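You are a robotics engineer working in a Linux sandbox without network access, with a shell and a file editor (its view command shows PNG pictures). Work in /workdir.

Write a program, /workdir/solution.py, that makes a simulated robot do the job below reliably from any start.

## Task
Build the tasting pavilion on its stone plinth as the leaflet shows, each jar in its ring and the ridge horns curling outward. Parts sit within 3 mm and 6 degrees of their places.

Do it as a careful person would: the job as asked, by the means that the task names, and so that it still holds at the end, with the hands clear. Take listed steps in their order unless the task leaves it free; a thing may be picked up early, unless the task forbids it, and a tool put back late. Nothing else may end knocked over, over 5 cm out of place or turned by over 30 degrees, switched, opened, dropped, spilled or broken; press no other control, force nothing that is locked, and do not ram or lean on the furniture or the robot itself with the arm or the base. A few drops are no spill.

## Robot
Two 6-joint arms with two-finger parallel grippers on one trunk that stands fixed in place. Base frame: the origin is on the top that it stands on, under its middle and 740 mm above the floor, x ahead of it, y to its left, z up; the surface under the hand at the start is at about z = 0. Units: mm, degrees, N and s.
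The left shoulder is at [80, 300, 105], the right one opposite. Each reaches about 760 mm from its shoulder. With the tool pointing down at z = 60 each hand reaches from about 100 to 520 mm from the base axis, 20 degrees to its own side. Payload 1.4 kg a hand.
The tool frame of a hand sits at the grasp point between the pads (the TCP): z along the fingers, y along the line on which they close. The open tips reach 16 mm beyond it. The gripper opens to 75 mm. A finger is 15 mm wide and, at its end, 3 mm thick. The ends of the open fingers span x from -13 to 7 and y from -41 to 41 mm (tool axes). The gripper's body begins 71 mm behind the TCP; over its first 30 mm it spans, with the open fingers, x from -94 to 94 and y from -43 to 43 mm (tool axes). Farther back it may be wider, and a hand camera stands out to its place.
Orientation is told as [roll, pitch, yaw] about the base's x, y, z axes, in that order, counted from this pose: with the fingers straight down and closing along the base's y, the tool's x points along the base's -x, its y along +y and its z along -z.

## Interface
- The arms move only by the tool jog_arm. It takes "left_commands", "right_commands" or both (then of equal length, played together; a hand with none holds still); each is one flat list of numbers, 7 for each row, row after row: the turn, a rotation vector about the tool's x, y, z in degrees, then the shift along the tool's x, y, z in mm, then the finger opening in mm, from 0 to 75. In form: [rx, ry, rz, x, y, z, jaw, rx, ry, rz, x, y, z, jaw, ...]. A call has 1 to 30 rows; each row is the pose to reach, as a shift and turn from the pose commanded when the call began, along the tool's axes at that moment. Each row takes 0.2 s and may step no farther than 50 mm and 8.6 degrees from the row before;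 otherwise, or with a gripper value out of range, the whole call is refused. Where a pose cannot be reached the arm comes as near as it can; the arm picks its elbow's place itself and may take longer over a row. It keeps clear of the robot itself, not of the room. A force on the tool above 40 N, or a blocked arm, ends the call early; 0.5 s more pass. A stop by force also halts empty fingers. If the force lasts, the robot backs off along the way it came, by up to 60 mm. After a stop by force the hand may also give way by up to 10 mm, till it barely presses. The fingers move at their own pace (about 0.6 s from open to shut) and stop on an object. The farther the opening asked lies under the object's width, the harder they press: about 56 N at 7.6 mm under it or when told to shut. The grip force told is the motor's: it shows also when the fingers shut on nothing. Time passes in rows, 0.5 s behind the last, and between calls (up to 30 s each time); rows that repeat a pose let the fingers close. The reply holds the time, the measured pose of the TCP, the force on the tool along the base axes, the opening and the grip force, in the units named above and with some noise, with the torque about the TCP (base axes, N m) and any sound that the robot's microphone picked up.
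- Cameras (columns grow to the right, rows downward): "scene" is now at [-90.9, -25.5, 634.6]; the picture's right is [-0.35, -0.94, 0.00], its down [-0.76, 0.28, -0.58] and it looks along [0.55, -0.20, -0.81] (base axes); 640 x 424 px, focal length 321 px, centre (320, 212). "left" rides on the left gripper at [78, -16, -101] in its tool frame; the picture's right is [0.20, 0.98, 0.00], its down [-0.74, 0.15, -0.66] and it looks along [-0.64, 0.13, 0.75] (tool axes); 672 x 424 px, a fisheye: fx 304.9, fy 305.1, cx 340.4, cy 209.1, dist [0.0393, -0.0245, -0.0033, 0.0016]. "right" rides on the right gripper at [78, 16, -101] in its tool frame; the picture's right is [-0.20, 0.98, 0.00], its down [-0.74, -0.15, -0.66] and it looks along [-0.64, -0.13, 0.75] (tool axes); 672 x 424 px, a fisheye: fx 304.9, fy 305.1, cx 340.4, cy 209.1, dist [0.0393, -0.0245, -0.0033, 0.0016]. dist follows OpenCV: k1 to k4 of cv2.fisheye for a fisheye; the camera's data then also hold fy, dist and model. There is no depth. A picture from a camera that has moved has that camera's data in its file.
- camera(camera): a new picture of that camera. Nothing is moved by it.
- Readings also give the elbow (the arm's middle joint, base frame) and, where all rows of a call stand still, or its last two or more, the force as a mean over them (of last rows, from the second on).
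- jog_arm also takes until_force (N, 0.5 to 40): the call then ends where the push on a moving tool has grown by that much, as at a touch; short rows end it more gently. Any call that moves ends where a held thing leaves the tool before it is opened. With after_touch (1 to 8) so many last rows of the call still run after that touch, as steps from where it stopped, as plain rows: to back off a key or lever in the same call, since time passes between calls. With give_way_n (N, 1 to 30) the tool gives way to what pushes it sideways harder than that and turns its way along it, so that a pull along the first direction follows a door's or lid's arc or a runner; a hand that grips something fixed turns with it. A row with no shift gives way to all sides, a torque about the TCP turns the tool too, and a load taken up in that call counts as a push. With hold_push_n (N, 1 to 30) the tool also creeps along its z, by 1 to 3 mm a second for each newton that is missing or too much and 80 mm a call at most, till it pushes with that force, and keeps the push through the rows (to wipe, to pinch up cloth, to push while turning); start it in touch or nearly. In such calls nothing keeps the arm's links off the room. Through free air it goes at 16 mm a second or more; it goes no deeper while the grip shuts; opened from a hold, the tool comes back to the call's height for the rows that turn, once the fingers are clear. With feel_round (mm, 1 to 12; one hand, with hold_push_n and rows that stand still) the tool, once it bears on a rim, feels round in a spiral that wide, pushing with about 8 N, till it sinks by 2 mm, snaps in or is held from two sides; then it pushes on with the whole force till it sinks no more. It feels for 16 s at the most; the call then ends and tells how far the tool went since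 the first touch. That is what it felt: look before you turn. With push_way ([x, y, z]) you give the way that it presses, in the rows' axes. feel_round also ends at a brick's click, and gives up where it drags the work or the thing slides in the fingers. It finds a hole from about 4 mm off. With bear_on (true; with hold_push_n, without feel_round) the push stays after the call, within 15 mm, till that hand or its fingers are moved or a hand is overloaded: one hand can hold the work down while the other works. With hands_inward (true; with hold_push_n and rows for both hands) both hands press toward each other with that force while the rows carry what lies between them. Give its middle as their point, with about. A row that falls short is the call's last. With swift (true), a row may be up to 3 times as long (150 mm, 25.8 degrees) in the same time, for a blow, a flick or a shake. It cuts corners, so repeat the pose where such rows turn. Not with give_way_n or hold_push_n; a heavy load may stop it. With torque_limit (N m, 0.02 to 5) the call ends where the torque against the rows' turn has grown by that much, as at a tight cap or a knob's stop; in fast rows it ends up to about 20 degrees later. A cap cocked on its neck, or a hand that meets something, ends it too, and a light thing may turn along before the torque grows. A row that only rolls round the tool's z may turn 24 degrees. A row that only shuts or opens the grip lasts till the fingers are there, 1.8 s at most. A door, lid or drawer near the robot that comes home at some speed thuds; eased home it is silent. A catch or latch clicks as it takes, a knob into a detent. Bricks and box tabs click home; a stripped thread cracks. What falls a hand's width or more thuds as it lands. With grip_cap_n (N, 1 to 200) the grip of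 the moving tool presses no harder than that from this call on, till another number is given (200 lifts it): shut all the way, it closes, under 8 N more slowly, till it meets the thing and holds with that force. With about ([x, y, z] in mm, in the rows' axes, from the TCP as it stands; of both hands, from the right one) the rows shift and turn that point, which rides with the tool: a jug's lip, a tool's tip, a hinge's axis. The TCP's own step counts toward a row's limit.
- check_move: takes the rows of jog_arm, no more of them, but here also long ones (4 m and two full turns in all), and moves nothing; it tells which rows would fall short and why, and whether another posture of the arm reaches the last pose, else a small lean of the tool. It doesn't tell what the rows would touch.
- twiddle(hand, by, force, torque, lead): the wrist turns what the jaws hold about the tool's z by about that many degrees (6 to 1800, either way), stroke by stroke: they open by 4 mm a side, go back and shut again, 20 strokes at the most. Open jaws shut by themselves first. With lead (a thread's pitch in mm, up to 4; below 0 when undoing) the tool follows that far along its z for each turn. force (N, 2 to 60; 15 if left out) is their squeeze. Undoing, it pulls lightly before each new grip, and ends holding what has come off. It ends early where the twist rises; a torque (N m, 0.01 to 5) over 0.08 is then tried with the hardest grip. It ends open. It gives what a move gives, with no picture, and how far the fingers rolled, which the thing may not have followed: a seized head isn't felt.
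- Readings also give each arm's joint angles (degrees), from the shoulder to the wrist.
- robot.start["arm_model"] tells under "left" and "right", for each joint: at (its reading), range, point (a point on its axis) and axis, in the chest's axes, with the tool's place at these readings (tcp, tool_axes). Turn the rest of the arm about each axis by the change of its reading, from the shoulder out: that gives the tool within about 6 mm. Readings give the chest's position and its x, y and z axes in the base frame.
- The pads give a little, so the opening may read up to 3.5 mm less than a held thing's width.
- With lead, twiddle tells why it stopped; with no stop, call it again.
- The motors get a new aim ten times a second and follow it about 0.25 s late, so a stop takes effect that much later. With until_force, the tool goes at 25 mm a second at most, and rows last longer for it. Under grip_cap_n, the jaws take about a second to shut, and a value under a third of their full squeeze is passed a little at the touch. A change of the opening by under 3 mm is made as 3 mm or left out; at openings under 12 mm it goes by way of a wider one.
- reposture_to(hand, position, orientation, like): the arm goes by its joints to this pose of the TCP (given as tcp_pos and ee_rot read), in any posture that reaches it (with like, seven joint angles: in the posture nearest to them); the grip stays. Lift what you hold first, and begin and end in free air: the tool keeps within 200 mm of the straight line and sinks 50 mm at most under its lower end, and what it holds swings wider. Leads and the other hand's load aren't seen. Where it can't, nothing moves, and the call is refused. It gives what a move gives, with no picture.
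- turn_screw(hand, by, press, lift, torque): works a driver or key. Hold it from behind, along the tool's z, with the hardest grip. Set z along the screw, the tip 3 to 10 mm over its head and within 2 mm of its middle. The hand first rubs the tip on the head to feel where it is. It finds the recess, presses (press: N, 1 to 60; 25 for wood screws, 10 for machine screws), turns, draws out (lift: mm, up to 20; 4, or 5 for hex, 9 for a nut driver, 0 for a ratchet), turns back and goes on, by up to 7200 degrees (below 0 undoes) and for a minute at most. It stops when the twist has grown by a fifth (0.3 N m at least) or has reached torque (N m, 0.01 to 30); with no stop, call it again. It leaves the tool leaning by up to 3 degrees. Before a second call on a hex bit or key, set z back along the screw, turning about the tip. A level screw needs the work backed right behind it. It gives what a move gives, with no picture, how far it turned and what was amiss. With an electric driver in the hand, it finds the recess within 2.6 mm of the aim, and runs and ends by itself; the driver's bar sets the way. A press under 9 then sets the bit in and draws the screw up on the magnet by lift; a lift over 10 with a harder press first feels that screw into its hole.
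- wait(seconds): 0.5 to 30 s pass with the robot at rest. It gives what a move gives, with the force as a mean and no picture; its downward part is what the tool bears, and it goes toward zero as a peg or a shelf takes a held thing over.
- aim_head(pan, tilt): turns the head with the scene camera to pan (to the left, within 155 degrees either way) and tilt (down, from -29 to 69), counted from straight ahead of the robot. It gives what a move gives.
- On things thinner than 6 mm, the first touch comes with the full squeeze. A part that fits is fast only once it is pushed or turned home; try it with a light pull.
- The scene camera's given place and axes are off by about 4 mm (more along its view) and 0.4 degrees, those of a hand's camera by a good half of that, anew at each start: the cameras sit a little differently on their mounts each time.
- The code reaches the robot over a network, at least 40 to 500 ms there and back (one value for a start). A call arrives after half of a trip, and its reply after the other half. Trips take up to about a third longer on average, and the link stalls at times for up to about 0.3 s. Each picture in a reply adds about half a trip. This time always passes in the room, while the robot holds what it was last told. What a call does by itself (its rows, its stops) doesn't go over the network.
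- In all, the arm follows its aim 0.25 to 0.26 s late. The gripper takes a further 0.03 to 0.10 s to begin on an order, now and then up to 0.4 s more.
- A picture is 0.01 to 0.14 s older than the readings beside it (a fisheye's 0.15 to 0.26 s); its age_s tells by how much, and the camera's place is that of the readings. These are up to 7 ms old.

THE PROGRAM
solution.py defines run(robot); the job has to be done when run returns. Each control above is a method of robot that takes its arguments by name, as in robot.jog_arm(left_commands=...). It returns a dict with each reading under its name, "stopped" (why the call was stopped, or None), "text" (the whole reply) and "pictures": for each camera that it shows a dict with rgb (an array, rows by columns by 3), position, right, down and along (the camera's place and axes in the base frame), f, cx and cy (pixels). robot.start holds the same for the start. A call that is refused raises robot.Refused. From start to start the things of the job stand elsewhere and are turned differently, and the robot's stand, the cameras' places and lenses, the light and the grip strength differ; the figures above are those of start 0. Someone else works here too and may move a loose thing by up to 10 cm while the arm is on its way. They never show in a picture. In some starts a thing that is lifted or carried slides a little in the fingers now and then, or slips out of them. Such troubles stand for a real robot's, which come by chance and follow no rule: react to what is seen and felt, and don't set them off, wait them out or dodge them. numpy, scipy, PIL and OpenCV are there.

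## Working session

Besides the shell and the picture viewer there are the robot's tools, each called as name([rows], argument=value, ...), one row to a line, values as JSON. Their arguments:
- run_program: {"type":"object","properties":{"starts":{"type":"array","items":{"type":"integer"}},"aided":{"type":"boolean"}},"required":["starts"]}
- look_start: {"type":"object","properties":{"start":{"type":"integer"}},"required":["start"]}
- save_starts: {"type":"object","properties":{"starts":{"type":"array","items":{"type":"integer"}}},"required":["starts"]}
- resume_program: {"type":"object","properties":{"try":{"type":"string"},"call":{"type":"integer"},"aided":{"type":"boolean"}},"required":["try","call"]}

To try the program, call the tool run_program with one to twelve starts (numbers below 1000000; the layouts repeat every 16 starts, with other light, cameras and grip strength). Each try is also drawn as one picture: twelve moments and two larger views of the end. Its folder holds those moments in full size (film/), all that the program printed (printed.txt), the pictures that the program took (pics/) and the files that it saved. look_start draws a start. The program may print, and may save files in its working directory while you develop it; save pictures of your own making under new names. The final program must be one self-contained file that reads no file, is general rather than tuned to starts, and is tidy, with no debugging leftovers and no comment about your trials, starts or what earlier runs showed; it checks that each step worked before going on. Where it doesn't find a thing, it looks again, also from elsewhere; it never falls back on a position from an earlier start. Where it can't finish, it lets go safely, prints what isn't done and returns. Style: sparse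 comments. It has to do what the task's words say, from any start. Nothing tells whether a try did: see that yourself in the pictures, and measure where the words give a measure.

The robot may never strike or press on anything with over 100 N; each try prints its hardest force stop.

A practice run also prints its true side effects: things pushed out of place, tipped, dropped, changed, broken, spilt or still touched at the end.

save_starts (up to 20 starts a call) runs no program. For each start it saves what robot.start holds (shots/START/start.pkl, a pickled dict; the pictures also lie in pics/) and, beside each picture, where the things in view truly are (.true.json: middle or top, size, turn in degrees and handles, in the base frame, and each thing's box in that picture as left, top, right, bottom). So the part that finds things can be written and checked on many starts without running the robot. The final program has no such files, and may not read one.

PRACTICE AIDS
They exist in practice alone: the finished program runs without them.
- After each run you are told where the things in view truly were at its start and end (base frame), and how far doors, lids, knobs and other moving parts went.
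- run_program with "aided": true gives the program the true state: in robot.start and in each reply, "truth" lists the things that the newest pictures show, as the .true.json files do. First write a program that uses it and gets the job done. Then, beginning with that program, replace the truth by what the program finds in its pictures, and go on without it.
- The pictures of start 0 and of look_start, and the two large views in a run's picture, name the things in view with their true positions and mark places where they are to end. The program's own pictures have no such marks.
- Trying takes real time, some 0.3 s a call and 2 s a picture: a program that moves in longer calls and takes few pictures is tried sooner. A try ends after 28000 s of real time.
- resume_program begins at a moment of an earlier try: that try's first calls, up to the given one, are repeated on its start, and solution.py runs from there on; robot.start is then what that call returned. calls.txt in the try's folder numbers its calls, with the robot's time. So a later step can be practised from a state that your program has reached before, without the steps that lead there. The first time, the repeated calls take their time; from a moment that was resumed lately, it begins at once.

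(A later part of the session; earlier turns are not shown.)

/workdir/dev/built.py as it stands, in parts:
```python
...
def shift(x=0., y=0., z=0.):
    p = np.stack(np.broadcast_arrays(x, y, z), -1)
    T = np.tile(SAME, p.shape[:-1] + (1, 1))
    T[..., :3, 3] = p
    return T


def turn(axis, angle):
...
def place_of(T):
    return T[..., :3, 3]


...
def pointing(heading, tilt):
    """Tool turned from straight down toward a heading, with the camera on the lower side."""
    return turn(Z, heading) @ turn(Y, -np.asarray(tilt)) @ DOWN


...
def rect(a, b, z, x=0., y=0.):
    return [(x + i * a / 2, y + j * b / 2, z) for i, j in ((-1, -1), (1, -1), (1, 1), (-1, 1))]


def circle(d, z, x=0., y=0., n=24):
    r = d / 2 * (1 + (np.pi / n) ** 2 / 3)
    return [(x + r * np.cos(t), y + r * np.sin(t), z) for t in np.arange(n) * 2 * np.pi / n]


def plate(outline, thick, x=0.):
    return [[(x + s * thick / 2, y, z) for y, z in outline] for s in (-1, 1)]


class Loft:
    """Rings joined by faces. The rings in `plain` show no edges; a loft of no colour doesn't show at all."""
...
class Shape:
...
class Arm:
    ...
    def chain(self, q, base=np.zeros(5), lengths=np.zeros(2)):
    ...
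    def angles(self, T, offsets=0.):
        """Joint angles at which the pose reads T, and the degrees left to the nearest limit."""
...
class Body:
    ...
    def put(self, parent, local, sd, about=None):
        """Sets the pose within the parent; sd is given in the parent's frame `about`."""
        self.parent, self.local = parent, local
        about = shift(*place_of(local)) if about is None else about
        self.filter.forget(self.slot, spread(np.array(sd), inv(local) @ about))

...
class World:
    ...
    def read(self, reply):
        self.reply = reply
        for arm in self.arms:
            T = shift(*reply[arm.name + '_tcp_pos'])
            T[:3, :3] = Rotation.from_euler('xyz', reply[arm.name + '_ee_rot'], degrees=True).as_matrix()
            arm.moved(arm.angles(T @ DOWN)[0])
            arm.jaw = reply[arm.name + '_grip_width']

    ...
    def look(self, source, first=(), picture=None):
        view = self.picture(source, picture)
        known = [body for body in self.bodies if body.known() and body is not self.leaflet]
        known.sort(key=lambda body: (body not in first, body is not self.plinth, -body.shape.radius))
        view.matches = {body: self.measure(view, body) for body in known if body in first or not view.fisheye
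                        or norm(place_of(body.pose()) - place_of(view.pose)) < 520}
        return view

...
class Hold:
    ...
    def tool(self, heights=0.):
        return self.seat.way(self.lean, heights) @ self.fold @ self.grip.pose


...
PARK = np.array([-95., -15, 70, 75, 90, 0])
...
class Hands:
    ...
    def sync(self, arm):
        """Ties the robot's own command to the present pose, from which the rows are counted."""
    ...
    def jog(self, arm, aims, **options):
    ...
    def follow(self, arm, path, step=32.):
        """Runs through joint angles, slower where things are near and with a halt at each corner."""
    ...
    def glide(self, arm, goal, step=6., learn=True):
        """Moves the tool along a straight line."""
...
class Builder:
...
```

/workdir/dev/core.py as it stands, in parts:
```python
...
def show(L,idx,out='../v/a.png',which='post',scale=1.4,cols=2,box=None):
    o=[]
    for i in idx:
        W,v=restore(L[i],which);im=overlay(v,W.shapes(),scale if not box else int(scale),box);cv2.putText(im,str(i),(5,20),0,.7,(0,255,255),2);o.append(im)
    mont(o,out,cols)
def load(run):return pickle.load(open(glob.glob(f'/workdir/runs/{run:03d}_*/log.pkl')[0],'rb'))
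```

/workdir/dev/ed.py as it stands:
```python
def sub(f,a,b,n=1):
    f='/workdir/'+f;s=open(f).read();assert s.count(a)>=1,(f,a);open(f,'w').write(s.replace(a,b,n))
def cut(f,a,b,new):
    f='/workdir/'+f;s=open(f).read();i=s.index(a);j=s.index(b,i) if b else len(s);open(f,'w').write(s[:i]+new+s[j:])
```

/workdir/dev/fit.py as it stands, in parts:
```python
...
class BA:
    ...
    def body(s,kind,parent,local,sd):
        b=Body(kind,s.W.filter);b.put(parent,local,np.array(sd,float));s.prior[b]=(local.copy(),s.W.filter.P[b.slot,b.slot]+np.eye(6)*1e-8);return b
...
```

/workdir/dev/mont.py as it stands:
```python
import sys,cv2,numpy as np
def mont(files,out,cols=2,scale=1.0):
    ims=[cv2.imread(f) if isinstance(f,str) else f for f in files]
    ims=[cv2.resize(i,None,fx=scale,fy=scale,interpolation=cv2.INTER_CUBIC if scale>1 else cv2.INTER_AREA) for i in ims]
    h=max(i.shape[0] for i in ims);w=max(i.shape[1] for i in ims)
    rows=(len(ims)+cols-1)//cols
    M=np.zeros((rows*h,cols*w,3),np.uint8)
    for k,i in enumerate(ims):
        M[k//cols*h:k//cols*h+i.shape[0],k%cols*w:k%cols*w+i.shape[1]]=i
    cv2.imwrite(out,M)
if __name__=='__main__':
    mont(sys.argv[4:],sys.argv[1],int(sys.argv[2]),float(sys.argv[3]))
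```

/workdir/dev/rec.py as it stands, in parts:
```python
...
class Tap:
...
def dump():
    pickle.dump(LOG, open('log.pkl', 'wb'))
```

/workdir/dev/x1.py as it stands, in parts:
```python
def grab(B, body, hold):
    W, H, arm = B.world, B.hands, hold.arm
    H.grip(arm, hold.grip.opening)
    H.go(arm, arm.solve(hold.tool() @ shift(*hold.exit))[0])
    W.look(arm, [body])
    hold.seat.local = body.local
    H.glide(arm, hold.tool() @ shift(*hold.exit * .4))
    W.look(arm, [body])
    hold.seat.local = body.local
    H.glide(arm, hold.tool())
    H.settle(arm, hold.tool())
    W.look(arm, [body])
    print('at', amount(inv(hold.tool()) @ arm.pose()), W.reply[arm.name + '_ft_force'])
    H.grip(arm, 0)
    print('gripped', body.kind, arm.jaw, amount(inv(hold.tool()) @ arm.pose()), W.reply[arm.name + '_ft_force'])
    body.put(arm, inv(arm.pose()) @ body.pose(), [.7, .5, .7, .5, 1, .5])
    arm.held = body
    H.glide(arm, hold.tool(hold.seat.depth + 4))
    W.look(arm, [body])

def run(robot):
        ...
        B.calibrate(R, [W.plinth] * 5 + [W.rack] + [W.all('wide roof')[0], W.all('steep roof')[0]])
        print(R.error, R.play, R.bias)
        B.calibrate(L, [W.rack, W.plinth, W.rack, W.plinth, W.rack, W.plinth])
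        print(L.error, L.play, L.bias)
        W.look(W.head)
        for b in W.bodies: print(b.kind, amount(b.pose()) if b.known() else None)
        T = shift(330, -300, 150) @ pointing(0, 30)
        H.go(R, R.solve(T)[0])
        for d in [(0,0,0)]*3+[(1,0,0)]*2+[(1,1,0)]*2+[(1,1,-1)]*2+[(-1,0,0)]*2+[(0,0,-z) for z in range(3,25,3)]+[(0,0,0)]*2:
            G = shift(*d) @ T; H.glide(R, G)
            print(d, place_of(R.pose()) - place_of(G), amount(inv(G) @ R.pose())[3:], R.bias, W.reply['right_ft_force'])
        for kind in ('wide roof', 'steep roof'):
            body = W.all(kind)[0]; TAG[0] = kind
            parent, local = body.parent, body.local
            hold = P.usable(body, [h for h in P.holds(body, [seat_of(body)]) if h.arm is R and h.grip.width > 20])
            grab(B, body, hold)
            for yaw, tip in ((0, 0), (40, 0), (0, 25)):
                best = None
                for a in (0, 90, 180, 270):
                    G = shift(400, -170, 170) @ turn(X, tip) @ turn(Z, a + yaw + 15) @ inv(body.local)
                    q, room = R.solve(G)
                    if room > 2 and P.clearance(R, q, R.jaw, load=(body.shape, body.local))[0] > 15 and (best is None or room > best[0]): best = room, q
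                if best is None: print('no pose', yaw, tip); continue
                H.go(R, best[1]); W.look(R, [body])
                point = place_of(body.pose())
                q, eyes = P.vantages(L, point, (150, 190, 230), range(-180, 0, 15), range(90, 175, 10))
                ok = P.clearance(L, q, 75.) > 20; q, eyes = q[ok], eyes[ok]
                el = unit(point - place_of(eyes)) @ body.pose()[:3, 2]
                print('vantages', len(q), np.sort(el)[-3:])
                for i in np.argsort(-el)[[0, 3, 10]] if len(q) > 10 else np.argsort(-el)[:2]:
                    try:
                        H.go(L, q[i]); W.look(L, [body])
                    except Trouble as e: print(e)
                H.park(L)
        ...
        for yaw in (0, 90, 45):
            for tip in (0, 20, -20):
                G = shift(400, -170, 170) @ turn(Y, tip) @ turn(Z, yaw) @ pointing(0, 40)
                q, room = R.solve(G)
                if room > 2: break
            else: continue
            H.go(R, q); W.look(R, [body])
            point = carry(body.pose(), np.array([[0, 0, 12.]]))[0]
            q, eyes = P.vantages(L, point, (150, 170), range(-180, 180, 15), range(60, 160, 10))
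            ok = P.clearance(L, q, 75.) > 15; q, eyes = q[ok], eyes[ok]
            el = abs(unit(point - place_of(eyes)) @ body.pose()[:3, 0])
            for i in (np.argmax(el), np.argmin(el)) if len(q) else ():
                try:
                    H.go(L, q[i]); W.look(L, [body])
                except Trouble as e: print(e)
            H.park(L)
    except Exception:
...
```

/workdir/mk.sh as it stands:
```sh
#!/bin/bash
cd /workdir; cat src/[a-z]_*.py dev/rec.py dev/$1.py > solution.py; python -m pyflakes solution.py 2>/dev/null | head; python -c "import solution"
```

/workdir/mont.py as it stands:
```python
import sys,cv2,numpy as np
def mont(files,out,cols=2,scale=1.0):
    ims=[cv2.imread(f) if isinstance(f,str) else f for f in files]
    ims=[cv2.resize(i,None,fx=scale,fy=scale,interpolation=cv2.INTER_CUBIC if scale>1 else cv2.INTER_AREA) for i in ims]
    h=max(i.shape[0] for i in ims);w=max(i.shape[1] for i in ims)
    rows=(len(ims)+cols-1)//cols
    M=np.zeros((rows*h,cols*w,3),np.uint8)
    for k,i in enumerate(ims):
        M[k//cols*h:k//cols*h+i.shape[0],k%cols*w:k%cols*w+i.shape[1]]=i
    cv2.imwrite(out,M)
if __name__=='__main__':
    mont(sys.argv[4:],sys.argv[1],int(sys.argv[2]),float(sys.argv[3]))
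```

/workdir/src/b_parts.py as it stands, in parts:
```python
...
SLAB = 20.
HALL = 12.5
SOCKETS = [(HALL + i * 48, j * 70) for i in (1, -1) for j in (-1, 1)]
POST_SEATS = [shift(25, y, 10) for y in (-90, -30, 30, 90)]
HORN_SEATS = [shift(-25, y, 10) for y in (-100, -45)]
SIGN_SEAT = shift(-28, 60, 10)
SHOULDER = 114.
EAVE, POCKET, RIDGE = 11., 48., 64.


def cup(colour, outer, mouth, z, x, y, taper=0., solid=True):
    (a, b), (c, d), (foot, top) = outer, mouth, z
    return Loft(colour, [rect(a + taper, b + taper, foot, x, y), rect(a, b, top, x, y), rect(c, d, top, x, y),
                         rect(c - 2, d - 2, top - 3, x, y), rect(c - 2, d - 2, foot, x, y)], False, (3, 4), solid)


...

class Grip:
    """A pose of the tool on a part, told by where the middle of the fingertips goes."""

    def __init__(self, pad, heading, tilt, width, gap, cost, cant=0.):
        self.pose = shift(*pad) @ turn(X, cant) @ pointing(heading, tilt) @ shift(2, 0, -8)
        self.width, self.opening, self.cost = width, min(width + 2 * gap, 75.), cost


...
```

```bash
cd /workdir/dev && python - <<'E'
from ed import *
f='src/b_parts.py'
sub(f,"SHOULDER = 114.","SHOULDER = 115.")
sub(f,"EAVE, POCKET, RIDGE = 11., 48., 64.","EAVE, POCKET, RIDGE = 21.6, 49.1, 63.2")
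cut(f,"def cup(","class Grip:",'''def cup(colour, outer, mouth, z, x=0., y=0., taper=0., solid=True):
    (a, b), (c, d), (foot, top) = outer, mouth, z
    rings = [(a + taper, b + taper, foot), (a, b, top), (c, d, top), (c - 2.5, d - 2.5, top - 3), (c - 2.5, d - 2.5, foot)]
    return Loft(colour, [rect(*ring, x, y) for ring in rings], False, (3, 4), solid)


def beam(colour, length, reach):
    holes = [Loft('hole', [circle(8.85, z, 0, y, 16) for z in (.09, 11.91)], False, solid=False)
             for y in (-reach, reach)]
    return [Loft(colour, [rect(17.95, length, .1), rect(17.95, length, 11.9)])] + holes


def jar(colour):
    return [Loft(colour, [circle(44, 49.5), circle(44, 62.6)]),
            Loft('glass', [circle(44.2, 2.7), circle(44.2, 49.5)], plain=(1,))]


SHAPES = {name: Shape(lofts) for name, lofts in {
    'plinth': [Loft('stone', [rect(194.6, 249.5, 3), rect(194.6, 249.5, 19.25)]),
               cup('teak', (15.05, 100), (7.8, 93.2), (SLAB, 30.2), -82.4)]
    + [cup('sand', (26.2, 26.2), (19.35, 19.35), (SLAB, 42.2), x, y, 5.65) for x, y in SOCKETS]
    + [Loft('gold', [circle(d, z, HALL, y) for d, z in ((53.6, SLAB), (53.6, 27.1), (47.3, 27.1), (47.3, SLAB))], False)
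       for y in (-27, 27)],
    'rack': [Loft('pine', [rect(89.4, 249.3, .5), rect(89.4, 249.3, 8.9)]),
             cup('pine', (18, 102.1), (7.8, 93.2), (10, 17.8), *SIGN_SEAT[:2, 3])]
    + [cup('pine', (30.1, 30.1), (19.9, 19.9), (10, 30), *T[:2, 3]) for T in POST_SEATS]
    + [cup('pine', (20.1, 20.1), (11.65, 11.65), (10, 21), *T[:2, 3]) for T in HORN_SEATS],
    'leaflet': [Loft('paper', [[(-96.5, y, 0), (42, y, 265), (96.5, y, 0)] for y in (-210, 210)])],
    'red jar': jar('red'),
    'green jar': jar('green'),
    'post': [Loft('teak', [rect(16.1, 16.1, 0), rect(16.1, 16.1, SHOULDER)]),
             Loft('teak', [circle(d, z, n=12) for d, z in ((7.9, SHOULDER), (7.9, 134.5), (3.4, 138.6))], plain=(1,))],
    'long beam': beam('teak', 189.8, 70),
    'short beam': beam('pine', 145.7, 48),
    'wide roof': [Loft('tile', [rect(176, 223.8, EAVE), rect(176, 223.8, 24.8), rect(50.1, 92, 46.5)]),
                  cup('teak', (50.1, 92), (29.8, 63.6), (46.5, 61.2), solid=False)]
    + [Loft(None, [rect(a, b, z, s * x, s * y) for z in (46, 61)])
       for a, b, x, y in ((10, 92, 20, 0), (50, 14, 0, 39)) for s in (-1, 1)],
    'steep roof': [Loft('tile', [rect(61.6, 103.8, 12.1), rect(61.6, 103.8, 15.2), rect(16, 66.5, 61.6)]),
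                   Loft('teak', [rect(16, 64, 61.6), rect(16, 64, 74.2)])]
    + [Loft('hole', [rect(11.6, 11.6, z, 0, y) for z in (74.21, 64)], False, (1,), False) for y in (-24, 24)],
    'horn': [Loft('gold', plate([(-4, 0), (4, 0), (4, 11), (6.4, 11), (6.4, 20), (-.8, 28), (-9.5, 33.2), (-16.5, 31.6),
                                 (-8.6, 22), (-6.4, 14.4), (-6.4, 11), (-4, 11)], 8))],
    'sign': [Loft('teal', plate([(-44.9, 0), (44.9, 0), (44.9, 37.8), (0, 50), (-44.9, 37.8)], 5))],
}.items()}


''')
f='dev/x1.py'
cut(f,"        for d in [(0,0,0)]*3","        for kind in (","""        a0 = R.aim.copy(); rec = []
        def note(tag):
            rec.append((tag, W.reply['clock'], R.aim - a0, R.q - a0, W.reply['right_ft_force'], np.array(W.reply['right_joint angles'])))
        note('go')
        for k in range(4): W.read(W.robot.wait(seconds=.5)); note('wait')
        for k in range(3): H.jog(R, [a0]); note('same')
        for k in list(range(1, 9)) + list(range(7, -9, -1)) + list(range(-7, 1)):
            H.jog(R, [a0 + .1 * k * np.array([1, 1, -1, 1, 1, 1])]); note('stair')
        for k in range(6):
            H.jog(R, [a0 + 2 * (-1) ** (k // 2)] * 2); H.jog(R, [a0] * 2); note('back')
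            W.read(W.robot.wait(seconds=1.5)); note('wait')
        pickle.dump(rec, open('rec.pkl', 'wb'))
""")
sub(f,"    H.glide(arm, hold.tool())\n","    assert W.look(arm, [body]).matches[body].used\n    H.glide(arm, hold.tool())\n")
sub(f,"    W.look(arm, [body])\n    hold.seat.local = body.local\n    assert","    assert")
sub(f,".used\n",".used\n    hold.seat.local = body.local\n")
sub(f,"    body.put(arm, inv","    assert arm.jaw > 2\n    body.put(arm, inv")
sub(f,"((0, 0), (40, 0), (0, 25))","((0, 0), (60, 0))")
sub(f,"for a in (0, 90, 180, 270):","for a, tip in itertools.product((0, 180), (0, -15, -30)):")
sub(f,"shift(400, -170, 170) @ turn(X, tip) @ turn(Z, a + yaw + 15)","shift(380, -200, 170) @ turn(Y, tip) @ turn(Z, a + yaw + 75)")
sub(f,"range(90, 175, 10)","range(50, 125, 8)")
sub(f,"range(60, 160, 10)","range(30, 110, 10)")
E
cd ..; ./mk.sh x1
```

```text
(no output)
```

run_program(starts=[0], aided=true)

```text
start 0: the program ran to its end; ended at 284 s after 157 calls; force stops 0; side effects: joglo peak is still touched; picture: runs/008_start0/film.png
truly, at the start (base frame, mm): teak post middle [294.0, 128.0, 79.0], turned -90.0 degrees; teak post middle [295.0, 68.0, 79.0], turned -90.0 degrees; teak post middle [295.0, 8.0, 79.0], turned -90.0 degrees; teak post middle [295.0, -52.0, 79.0], turned -90.0 degrees; jam tasting jar middle [503.0, -306.0, 32.0], turned 1.0 degrees; choco tasting jar middle [581.0, -364.0, 32.0], turned -53.0 degrees; long beam middle [403.0, 8.0, 6.0], turned -90.0 degrees; long beam middle [149.0, 156.0, 6.0], turned 92.0 degrees; short beam middle [479.0, 34.0, 6.0], turned 86.0 degrees; short beam middle [400.0, -119.0, 6.0], turned 5.0 degrees; wide roof middle [297.0, -621.0, 31.0],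 turned 168.0 degrees; steep roof middle [562.0, -542.0, 37.0], turned 64.0 degrees; ridge horn middle [245.0, -13.0, 27.0], turned -90.0 degrees; ridge horn middle [245.0, -68.0, 27.0], turned -90.0 degrees; tasting sign middle [242.0, 98.0, 35.0], turned -90.0 degrees; stone plinth middle [307.0, -300.0, 21.0], turned -90.0 degrees
truly, at the end (base frame, mm): teak post middle [294.0, 128.0, 79.0], turned -90.0 degrees; teak post middle [295.0, 68.0, 79.0], turned -90.0 degrees; teak post middle [295.0, 8.0, 79.0], turned -90.0 degrees; teak post middle [295.0, -52.0, 79.0], turned -90.0 degrees; jam tasting jar middle [503.0, -306.0, 32.0], turned 1.0 degrees; choco tasting jar middle [581.0, -364.0, 32.0], turned -53.0 degrees; long beam middle [403.0, 8.0, 6.0], turned -90.0 degrees; long beam middle [149.0, 156.0, 6.0], turned 92.0 degrees; short beam middle [479.0, 34.0, 6.0], turned 86.0 degrees; short beam middle [400.0, -119.0, 6.0], turned 5.0 degrees; wide roof middle [299.0, -625.0, 31.0], turned 167.0 degrees; steep roof middle [355.0, -200.0, 204.0], turned 163.0 degrees; ridge horn middle [245.0, -13.0, 27.0], turned -90.0 degrees; ridge horn middle [245.0, -68.0, 27.0], turned -90.0 degrees; tasting sign middle [242.0, 98.0, 35.0], turned -90.0 degrees; stone plinth middle [307.0, -300.0, 21.0], turned -90.0 degrees
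]
rack [274.88  35.73   0.04  -0.    -0.     0.18]
leaflet [657.   -6.    0.    0.    0.    4.1]
wide roof [ 303.66 -622.63    0.01   -0.02    0.     78.1 ]
steep roof [ 568.26 -543.03   -0.     -0.     -0.    153.32]
red jar [ 508.37 -307.89    0.01   -0.01   -0.01   -0.29]
green jar [ 587.23 -365.56    0.      0.     -0.01   -3.23]
sign [246.07  95.54  10.    -0.7    0.53  -0.75]
long beam [154.04 154.41   0.01  -0.     0.     2.1 ]
short beam [ 405.53 -120.62   -0.03   -0.     -0.     95.14]
horn [250.27 -64.47  10.03   0.29   0.12   0.45]
long beam [408.18   6.58  -0.01   0.     0.    -0.24]
short beam [484.21  31.96  -0.01  -0.    -0.    -3.85]
horn [250.01  -9.57  10.11   0.29  -0.07  -0.19]
post [300.23 -54.22  10.23   0.04   0.01  -0.5 ]
post [300.16   5.81  10.11   0.1   -0.12  -1.66]
post [299.78  65.84  10.06   0.07   0.05  -0.14]
post [299.86 125.95  10.07   0.02  -0.03   0.96]
  look 19 n114 right 0.2s wide(329,0.76,0.96,1.7)
  look 20 n116 right 0.1s wide(348,0.74,0.94,2.6)
  look 21 n122 right 0.1s wide(327,0.76,0.95,0.9)
at [-0.55  1.05  0.31 -0.27 -0.11 -0.39] [0.0, 0.5, 0.0]
gripped wide roof 49.5 [-0.57  0.51  0.41 -0.39  0.12 -0.52] [0.2, 1.0, -0.3]
  look 22 n125 right 0.2s wide(318,0.76,0.94,1.1)
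  look 23 n127 right 0.1s wide(318,0.71,0.94,0.2)
vantages 0 []
  look 24 n129 right 0.2s wide(318,0.74,0.96,0.3)
vantages 0 []
down [1.2, -1.4, 0.4] [-2.38 -2.69 -0.7   0.64 -0.4   0.27]
  look 25 n134 right 0.2s wide(325,0.76,0.97,5.2)
  look 26 n137 right 0.1s stee(243,0.74,0.97,2.2)
  look 27 n139 right 0.1s stee(259,0.73,0.95,1.5)
  look 28 n145 right 0.1s stee(262,0.71,0.91,1.9)
at [ 0.36 -0.62  1.52  0.13  0.05  0.42] [-3.0, 1.2, -0.6]
gripped steep roof 63.5 [ 0.14 -1.08  1.6   0.12  0.06  0.41] [0.3, -0.7, 0.4]
  look 29 n148 right 0.1s stee(257,0.72,0.84,1.7)
  look 30 n150 right 0.3s stee(257,0.69,0.95,0.8)
vantages 12 [0.03 0.14 0.15]
  look 31 n153 left 0.2s stee(162,0.66,0.97,1.2)
  look 32 n155 left 0.2s stee(177,0.64,0.96,1.5)
the arm fell short
Traceback (most recent call last):
  File "solution.py", line 1529, in run
    H.park(L)
    ~~~~~~^^^
  File "solution.py", line 1345, in park
    self.go(arm, q)
    ~~~~~~~^^^^^^^^
  File "solution.py", line 1340, in go
    self.follow(arm, self.plan.path(arm, q, max(arm.jaw, arm.opening), margin))
                     ~~~~~~~~~~~~~~^^^^^^^^^^^^^^^^^^^^^^^^^^^^^^^^^^^^^^^^^^^
  File "solution.py", line 1120, in path
    raise Trouble('no free path')
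<run_path>.Trouble: no free path
```

```bash
cd /workdir && tail -n +19 runs/008_start0/printed.txt | cut -c1-200 | grep -v '^post\|^horn\|^sign'; python -c "
import pickle,numpy as np
np.set_printoptions(precision=2,suppress=True,linewidth=190,sign='+',floatmode='fixed')
for t,c,a,q,f,j in pickle.load(open('runs/008_start0/rec.pkl','rb')):print(t,c,'%+.1f'%a[0],q)"
```

```text
  look 5 n10 right 0.3s plin(942,0.74,0.95,1.9)
  look 6 n12 right 0.2s plin(921,0.74,0.92,3.6)
  look 7 n15 right 0.2s plin(840,0.70,0.93,2.1)
  look 8 n17 right 0.2s plin(998,0.74,0.93,1.7)
  look 9 n20 right 0.2s plin(894,0.74,0.91,1.4)
  look 10 n22 right 0.3s rack(425,0.74,0.98,1.6)
  look 11 n25 right 0.2s wide(360,0.74,0.97,3.4)
  look 12 n27 right 0.2s stee(154,0.74,0.94,2.7)
[-0.38 -0.37 -0.08  0.56 -0.67 -3.9   0.03  0.13  0.46 12.12  0.71 -0.96 -0.06 -0.39 -0.13  0.1  -0.38 -0.21  0.85  0.94  0.95  3.91 -0.11  0.11 -0.03 -0.01 -0.01 -0.   -0.    0.01 -0.  ] [0.17 0.46 0
  look 13 n35 left 0.3s rack(547,0.71,0.88,1.4)
  look 14 n37 left 0.3s rack(354,0.66,0.98,2.5) post!(43,0.68,0.22,0.7) sign!(55,0.75,0.39,3.2) horn!(22,0.70,0.43,0.6)
  look 15 n41 left 0.3s plin(881,0.70,0.93,1.2)
  look 16 n44 left 0.2s rack(403,0.74,0.98,0.7)
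  look 17 n46 left 0.2s plin(822,0.69,0.93,2.1)
[ 0.21  0.4  -0.09 -0.05 -0.15  1.9   0.02  0.04  0.35  6.82 -3.53 -0.46  0.29 -0.82  0.27  0.08  0.67  0.14  0.45 -1.26  1.65  1.11 -0.15  0.16 -0.02 -0.    0.01  0.   -0.    0.   -0.  ] [0.09 0.39 0
  look 18 n53 scene 0.3s 
plinth [ 313.23 -301.74   -0.01    0.      0.01    0.05]
rack [274.88  35.73   0.04  -0.    -0.     0.18]
leaflet [657.   -6.    0.    0.    0.    4.1]
wide roof [ 303.66 -622.63    0.01   -0.02    0.     78.1 ]
steep roof [ 568.26 -543.03   -0.     -0.     -0.    153.32]
red jar [ 508.37 -307.89    0.01   -0.01   -0.01   -0.29]
green jar [ 587.23 -365.56    0.      0.     -0.01   -3.23]
long beam [154.04 154.41   0.01  -0.     0.     2.1 ]
short beam [ 405.53 -120.62   -0.03   -0.     -0.     95.14]
long beam [408.18   6.58  -0.01   0.     0.    -0.24]
short beam [484.21  31.96  -0.01  -0.    -0.    -3.85]
  look 19 n114 right 0.2s wide(329,0.76,0.96,1.7)
  look 20 n116 right 0.1s wide(348,0.74,0.94,2.6)
  look 21 n122 right 0.1s wide(327,0.76,0.95,0.9)
at [-0.55  1.05  0.31 -0.27 -0.11 -0.39] [0.0, 0.5, 0.0]
gripped wide roof 49.5 [-0.57  0.51  0.41 -0.39  0.12 -0.52] [0.2, 1.0, -0.3]
  look 22 n125 right 0.2s wide(318,0.76,0.94,1.1)
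  look 23 n127 right 0.1s wide(318,0.71,0.94,0.2)
vantages 0 []
  look 24 n129 right 0.2s wide(318,0.74,0.96,0.3)
vantages 0 []
down [1.2, -1.4, 0.4] [-2.38 -2.69 -0.7   0.64 -0.4   0.27]
  look 25 n134 right 0.2s wide(325,0.76,0.97,5.2)
  look 26 n137 right 0.1s stee(243,0.74,0.97,2.2)
  look 27 n139 right 0.1s stee(259,0.73,0.95,1.5)
  look 28 n145 right 0.1s stee(262,0.71,0.91,1.9)
at [ 0.36 -0.62  1.52  0.13  0.05  0.42] [-3.0, 1.2, -0.6]
gripped steep roof 63.5 [ 0.14 -1.08  1.6   0.12  0.06  0.41] [0.3, -0.7, 0.4]
  look 29 n148 right 0.1s stee(257,0.72,0.84,1.7)
  look 30 n150 right 0.3s stee(257,0.69,0.95,0.8)
vantages 12 [0.03 0.14 0.15]
  look 31 n153 left 0.2s stee(162,0.66,0.97,1.2)
  look 32 n155 left 0.2s stee(177,0.64,0.96,1.5)
the arm fell short
Traceback (most recent call last):
  File "solution.py", line 1529, in run
    H.park(L)
    ~~~~~~^^^
  File "solution.py", line 1345, in park
    self.go(arm, q)
    ~~~~~~~^^^^^^^^
  File "solution.py", line 1340, in go
    self.follow(arm, self.plan.path(arm, q, max(arm.jaw, arm.opening), margin))
                     ~~~~~~~~~~~~~~^^^^^^^^^^^^^^^^^^^^^^^^^^^^^^^^^^^^^^^^^^^
  File "solution.py", line 1120, in path
    raise Trouble('no free path')
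<run_path>.Trouble: no free path
go 144.6 +0.0 [-0.52 -0.03 -0.07 +0.23 -0.32 -0.27]
wait 145.8 +0.0 [-0.52 -0.03 -0.07 +0.23 -0.32 -0.27]
wait 147.0 +0.0 [-0.52 -0.03 -0.07 +0.23 -0.32 -0.27]
wait 148.2 +0.0 [-0.52 -0.03 -0.07 +0.23 -0.32 -0.27]
wait 149.3 +0.0 [-0.52 -0.03 -0.07 +0.23 -0.32 -0.27]
same 150.2 +0.0 [-0.52 -0.03 -0.07 +0.23 -0.32 -0.27]
same 151.1 +0.0 [-0.52 -0.03 -0.07 +0.23 -0.32 -0.27]
same 152.0 +0.0 [-0.52 -0.03 -0.07 +0.23 -0.32 -0.27]
stair 152.9 +0.1 [-0.04 -0.01 -0.02 +0.17 -0.02 +0.06]
stair 153.8 +0.2 [-0.15 +0.00 -0.03 +0.15 -0.13 +0.05]
stair 154.7 +0.3 [-0.15 +0.00 -0.03 +0.15 -0.13 +0.05]
stair 155.5 +0.4 [+0.33 +0.14 -0.05 +0.17 +0.40 +0.12]
stair 156.4 +0.5 [+0.25 +0.13 -0.04 +0.17 +0.26 +0.05]
stair 157.3 +0.6 [+0.25 +0.13 -0.04 +0.17 +0.26 +0.05]
stair 158.2 +0.7 [+0.44 +0.74 -0.34 +0.36 +0.42 +0.58]
stair 159.1 +0.8 [+0.73 +0.68 -0.58 +0.58 +0.77 +0.66]
stair 160.0 +0.7 [+0.65 +0.68 -0.59 +0.59 +0.68 +0.67]
stair 160.8 +0.6 [+0.73 +0.69 -0.60 +0.60 +0.82 +0.74]
stair 161.7 +0.5 [+0.52 +0.71 -0.69 +0.66 +0.72 +0.56]
stair 162.6 +0.4 [+0.52 +0.71 -0.69 +0.66 +0.72 +0.56]
stair 163.5 +0.3 [+0.52 +0.71 -0.69 +0.66 +0.72 +0.56]
stair 164.4 +0.2 [+0.29 +0.21 -0.26 +0.21 +0.44 +0.51]
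stair 165.3 +0.1 [+0.22 +0.37 -0.26 +0.16 +0.39 +0.11]
stair 166.2 +0.0 [+0.22 +0.37 -0.26 +0.16 +0.39 +0.11]
stair 167.0 -0.1 [+0.22 +0.37 -0.26 +0.16 +0.39 +0.11]
stair 167.9 -0.2 [-0.10 +0.34 -0.23 +0.13 -0.01 +0.09]
stair 168.8 -0.3 [-0.12 +0.34 -0.23 +0.13 -0.08 -0.01]
stair 169.7 -0.4 [-0.22 -0.24 +0.23 -0.25 -0.14 -0.37]
stair 170.5 -0.5 [-0.38 -0.18 +0.19 -0.18 -0.28 -0.42]
stair 171.4 -0.6 [-0.38 -0.18 +0.19 -0.18 -0.28 -0.42]
stair 172.3 -0.7 [-0.55 -0.59 +0.63 -0.52 -0.60 -0.49]
stair 173.2 -0.8 [-0.55 -0.59 +0.63 -0.52 -0.60 -0.49]
stair 174.1 -0.7 [-0.55 -0.59 +0.63 -0.52 -0.60 -0.49]
stair 174.9 -0.6 [-0.50 -0.57 +0.66 -0.57 -0.47 -0.45]
stair 175.8 -0.5 [-0.47 -0.57 +0.66 -0.57 -0.46 -0.43]
stair 176.7 -0.4 [-0.39 -0.62 +0.69 -0.56 -0.51 -0.35]
stair 177.6 -0.3 [-0.39 -0.62 +0.69 -0.56 -0.51 -0.35]
stair 178.4 -0.2 [-0.39 -0.62 +0.69 -0.56 -0.51 -0.35]
stair 179.4 -0.1 [-0.21 +0.22 -0.05 -0.03 -0.22 -0.27]
stair 180.2 +0.0 [-0.29 +0.21 -0.05 -0.04 -0.36 -0.33]
back 182.4 +0.0 [+0.16 +0.12 +0.26 +0.38 +0.23 +0.08]
wait 184.5 +0.0 [+0.24 +0.11 +0.29 +0.37 +0.37 +0.15]
back 186.7 +0.0 [+0.08 +0.32 +0.16 +0.28 +0.19 +0.01]
wait 188.8 +0.0 [+0.08 +0.32 +0.16 +0.28 +0.19 +0.01]
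back 191.0 +0.0 [-0.32 -0.44 +0.10 -0.33 -0.42 -0.39]
wait 193.1 +0.0 [-0.32 -0.44 +0.10 -0.33 -0.42 -0.39]
back 195.3 +0.0 [-0.15 +0.06 -0.29 -0.03 -0.05 -0.05]
wait 197.4 +0.0 [-0.22 +0.05 -0.29 -0.04 -0.19 -0.12]
back 199.6 +0.0 [+0.38 +0.26 +0.25 +0.06 +0.56 +0.26]
wait 201.7 +0.0 [+0.19 +0.25 +0.29 +0.03 +0.41 +0.19]
back 203.9 +0.0 [+0.26 +0.45 +0.17 +0.34 +0.26 +0.17]
wait 206.1 +0.0 [+0.26 +0.45 +0.17 +0.34 +0.26 +0.17]
```

```bash
cd /workdir/dev && python -c "
from core import *
L=load(8);show(L,[21,22,31,32],scale=1.3)"
cat > x2.py <<'E'

def run(robot):
    B = Builder(Tap(robot)); W, H, P = B.world, B.hands, B.plan
    R = W.arms[0]; H.sync(R)
    H.follow(R, [R.q, np.r_[R.q[0], PARK[1:]]])
    T = shift(330, -300, 230) @ pointing(0, 40)
    H.follow(R, [R.q, R.angles(T)[0]])
    rng = np.random.default_rng(1); rec = []
    ik = lambda G: R.angles(G)[0]
    for name in ('slow', 'mid', 'fast', 'side', 'dither', 'dither2', 'direct', 'descent'):
        for k in range(12):
            G = shift(*rng.uniform(-2, 2, 3)) @ T; q = ik(G)
            up = lambda zs: [ik(shift(z=z) @ G) for z in zs]
            pat = np.array([.6, .6, -1, 1, 1, 1])
            rows = {'slow': lambda: up([10, 10, 9, 8, 7, 6, 5, 4, 3, 2, 1, 0]), 'mid': lambda: up([12, 12, 9, 6, 3, 0]), 'fast': lambda: up([12, 12, 12, 0]),
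                    'side': lambda: [q + pat * a for a in (2, 2, 1.6, 1.2, .9, .6, .4, .2, 0)],
                    'dither': lambda: [q + pat * a for a in (1.4, -1.2, 1, -.8, .65, -.5, .4, -.3, .2, -.1, 0)],
                    'dither2': lambda: [q + pat * a for a in np.repeat((1, -.8, .6, -.5, .4, -.3, .2, -.1, 0), 2)],
                    'direct': lambda: [q], 'descent': lambda: [R.aim + ik(shift(z=-4) @ G) - q]}[name]()
            if name == 'descent':
                H.jog(R, up([12, 12, 9, 6, 3, 0, 0, 0])); q0 = R.q
                rows = [q + (ik(shift(z=-z) @ G) - q) for z in (2, 4)]
                H.jog(R, rows + rows[-1:] * 2); d = place_of(R.chain(R.q)[5]) - place_of(R.chain(q0)[5]) + (0, 0, 4)
                rec.append((name, R.q - q0, d, d)); continue
            H.jog(R, rows + rows[-1:] * 2); q1 = R.q
            H.jog(R, rows[-1:] * 2)
            rec.append((name, R.q - q, place_of(R.chain(R.q)[5]) - place_of(G), place_of(R.chain(R.q)[5]) - place_of(R.chain(q1)[5])))
        A = [np.array([r[i] for r in rec if r[0] == name]) for i in (1, 2, 3)]
        print(name, 'q', A[0].mean(0), A[0].std(0), 'xyz', A[1].mean(0), A[1].std(0), 'late', A[2].std(0))
E
cd ..; ./mk.sh x2
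```

```text
(no output)
```

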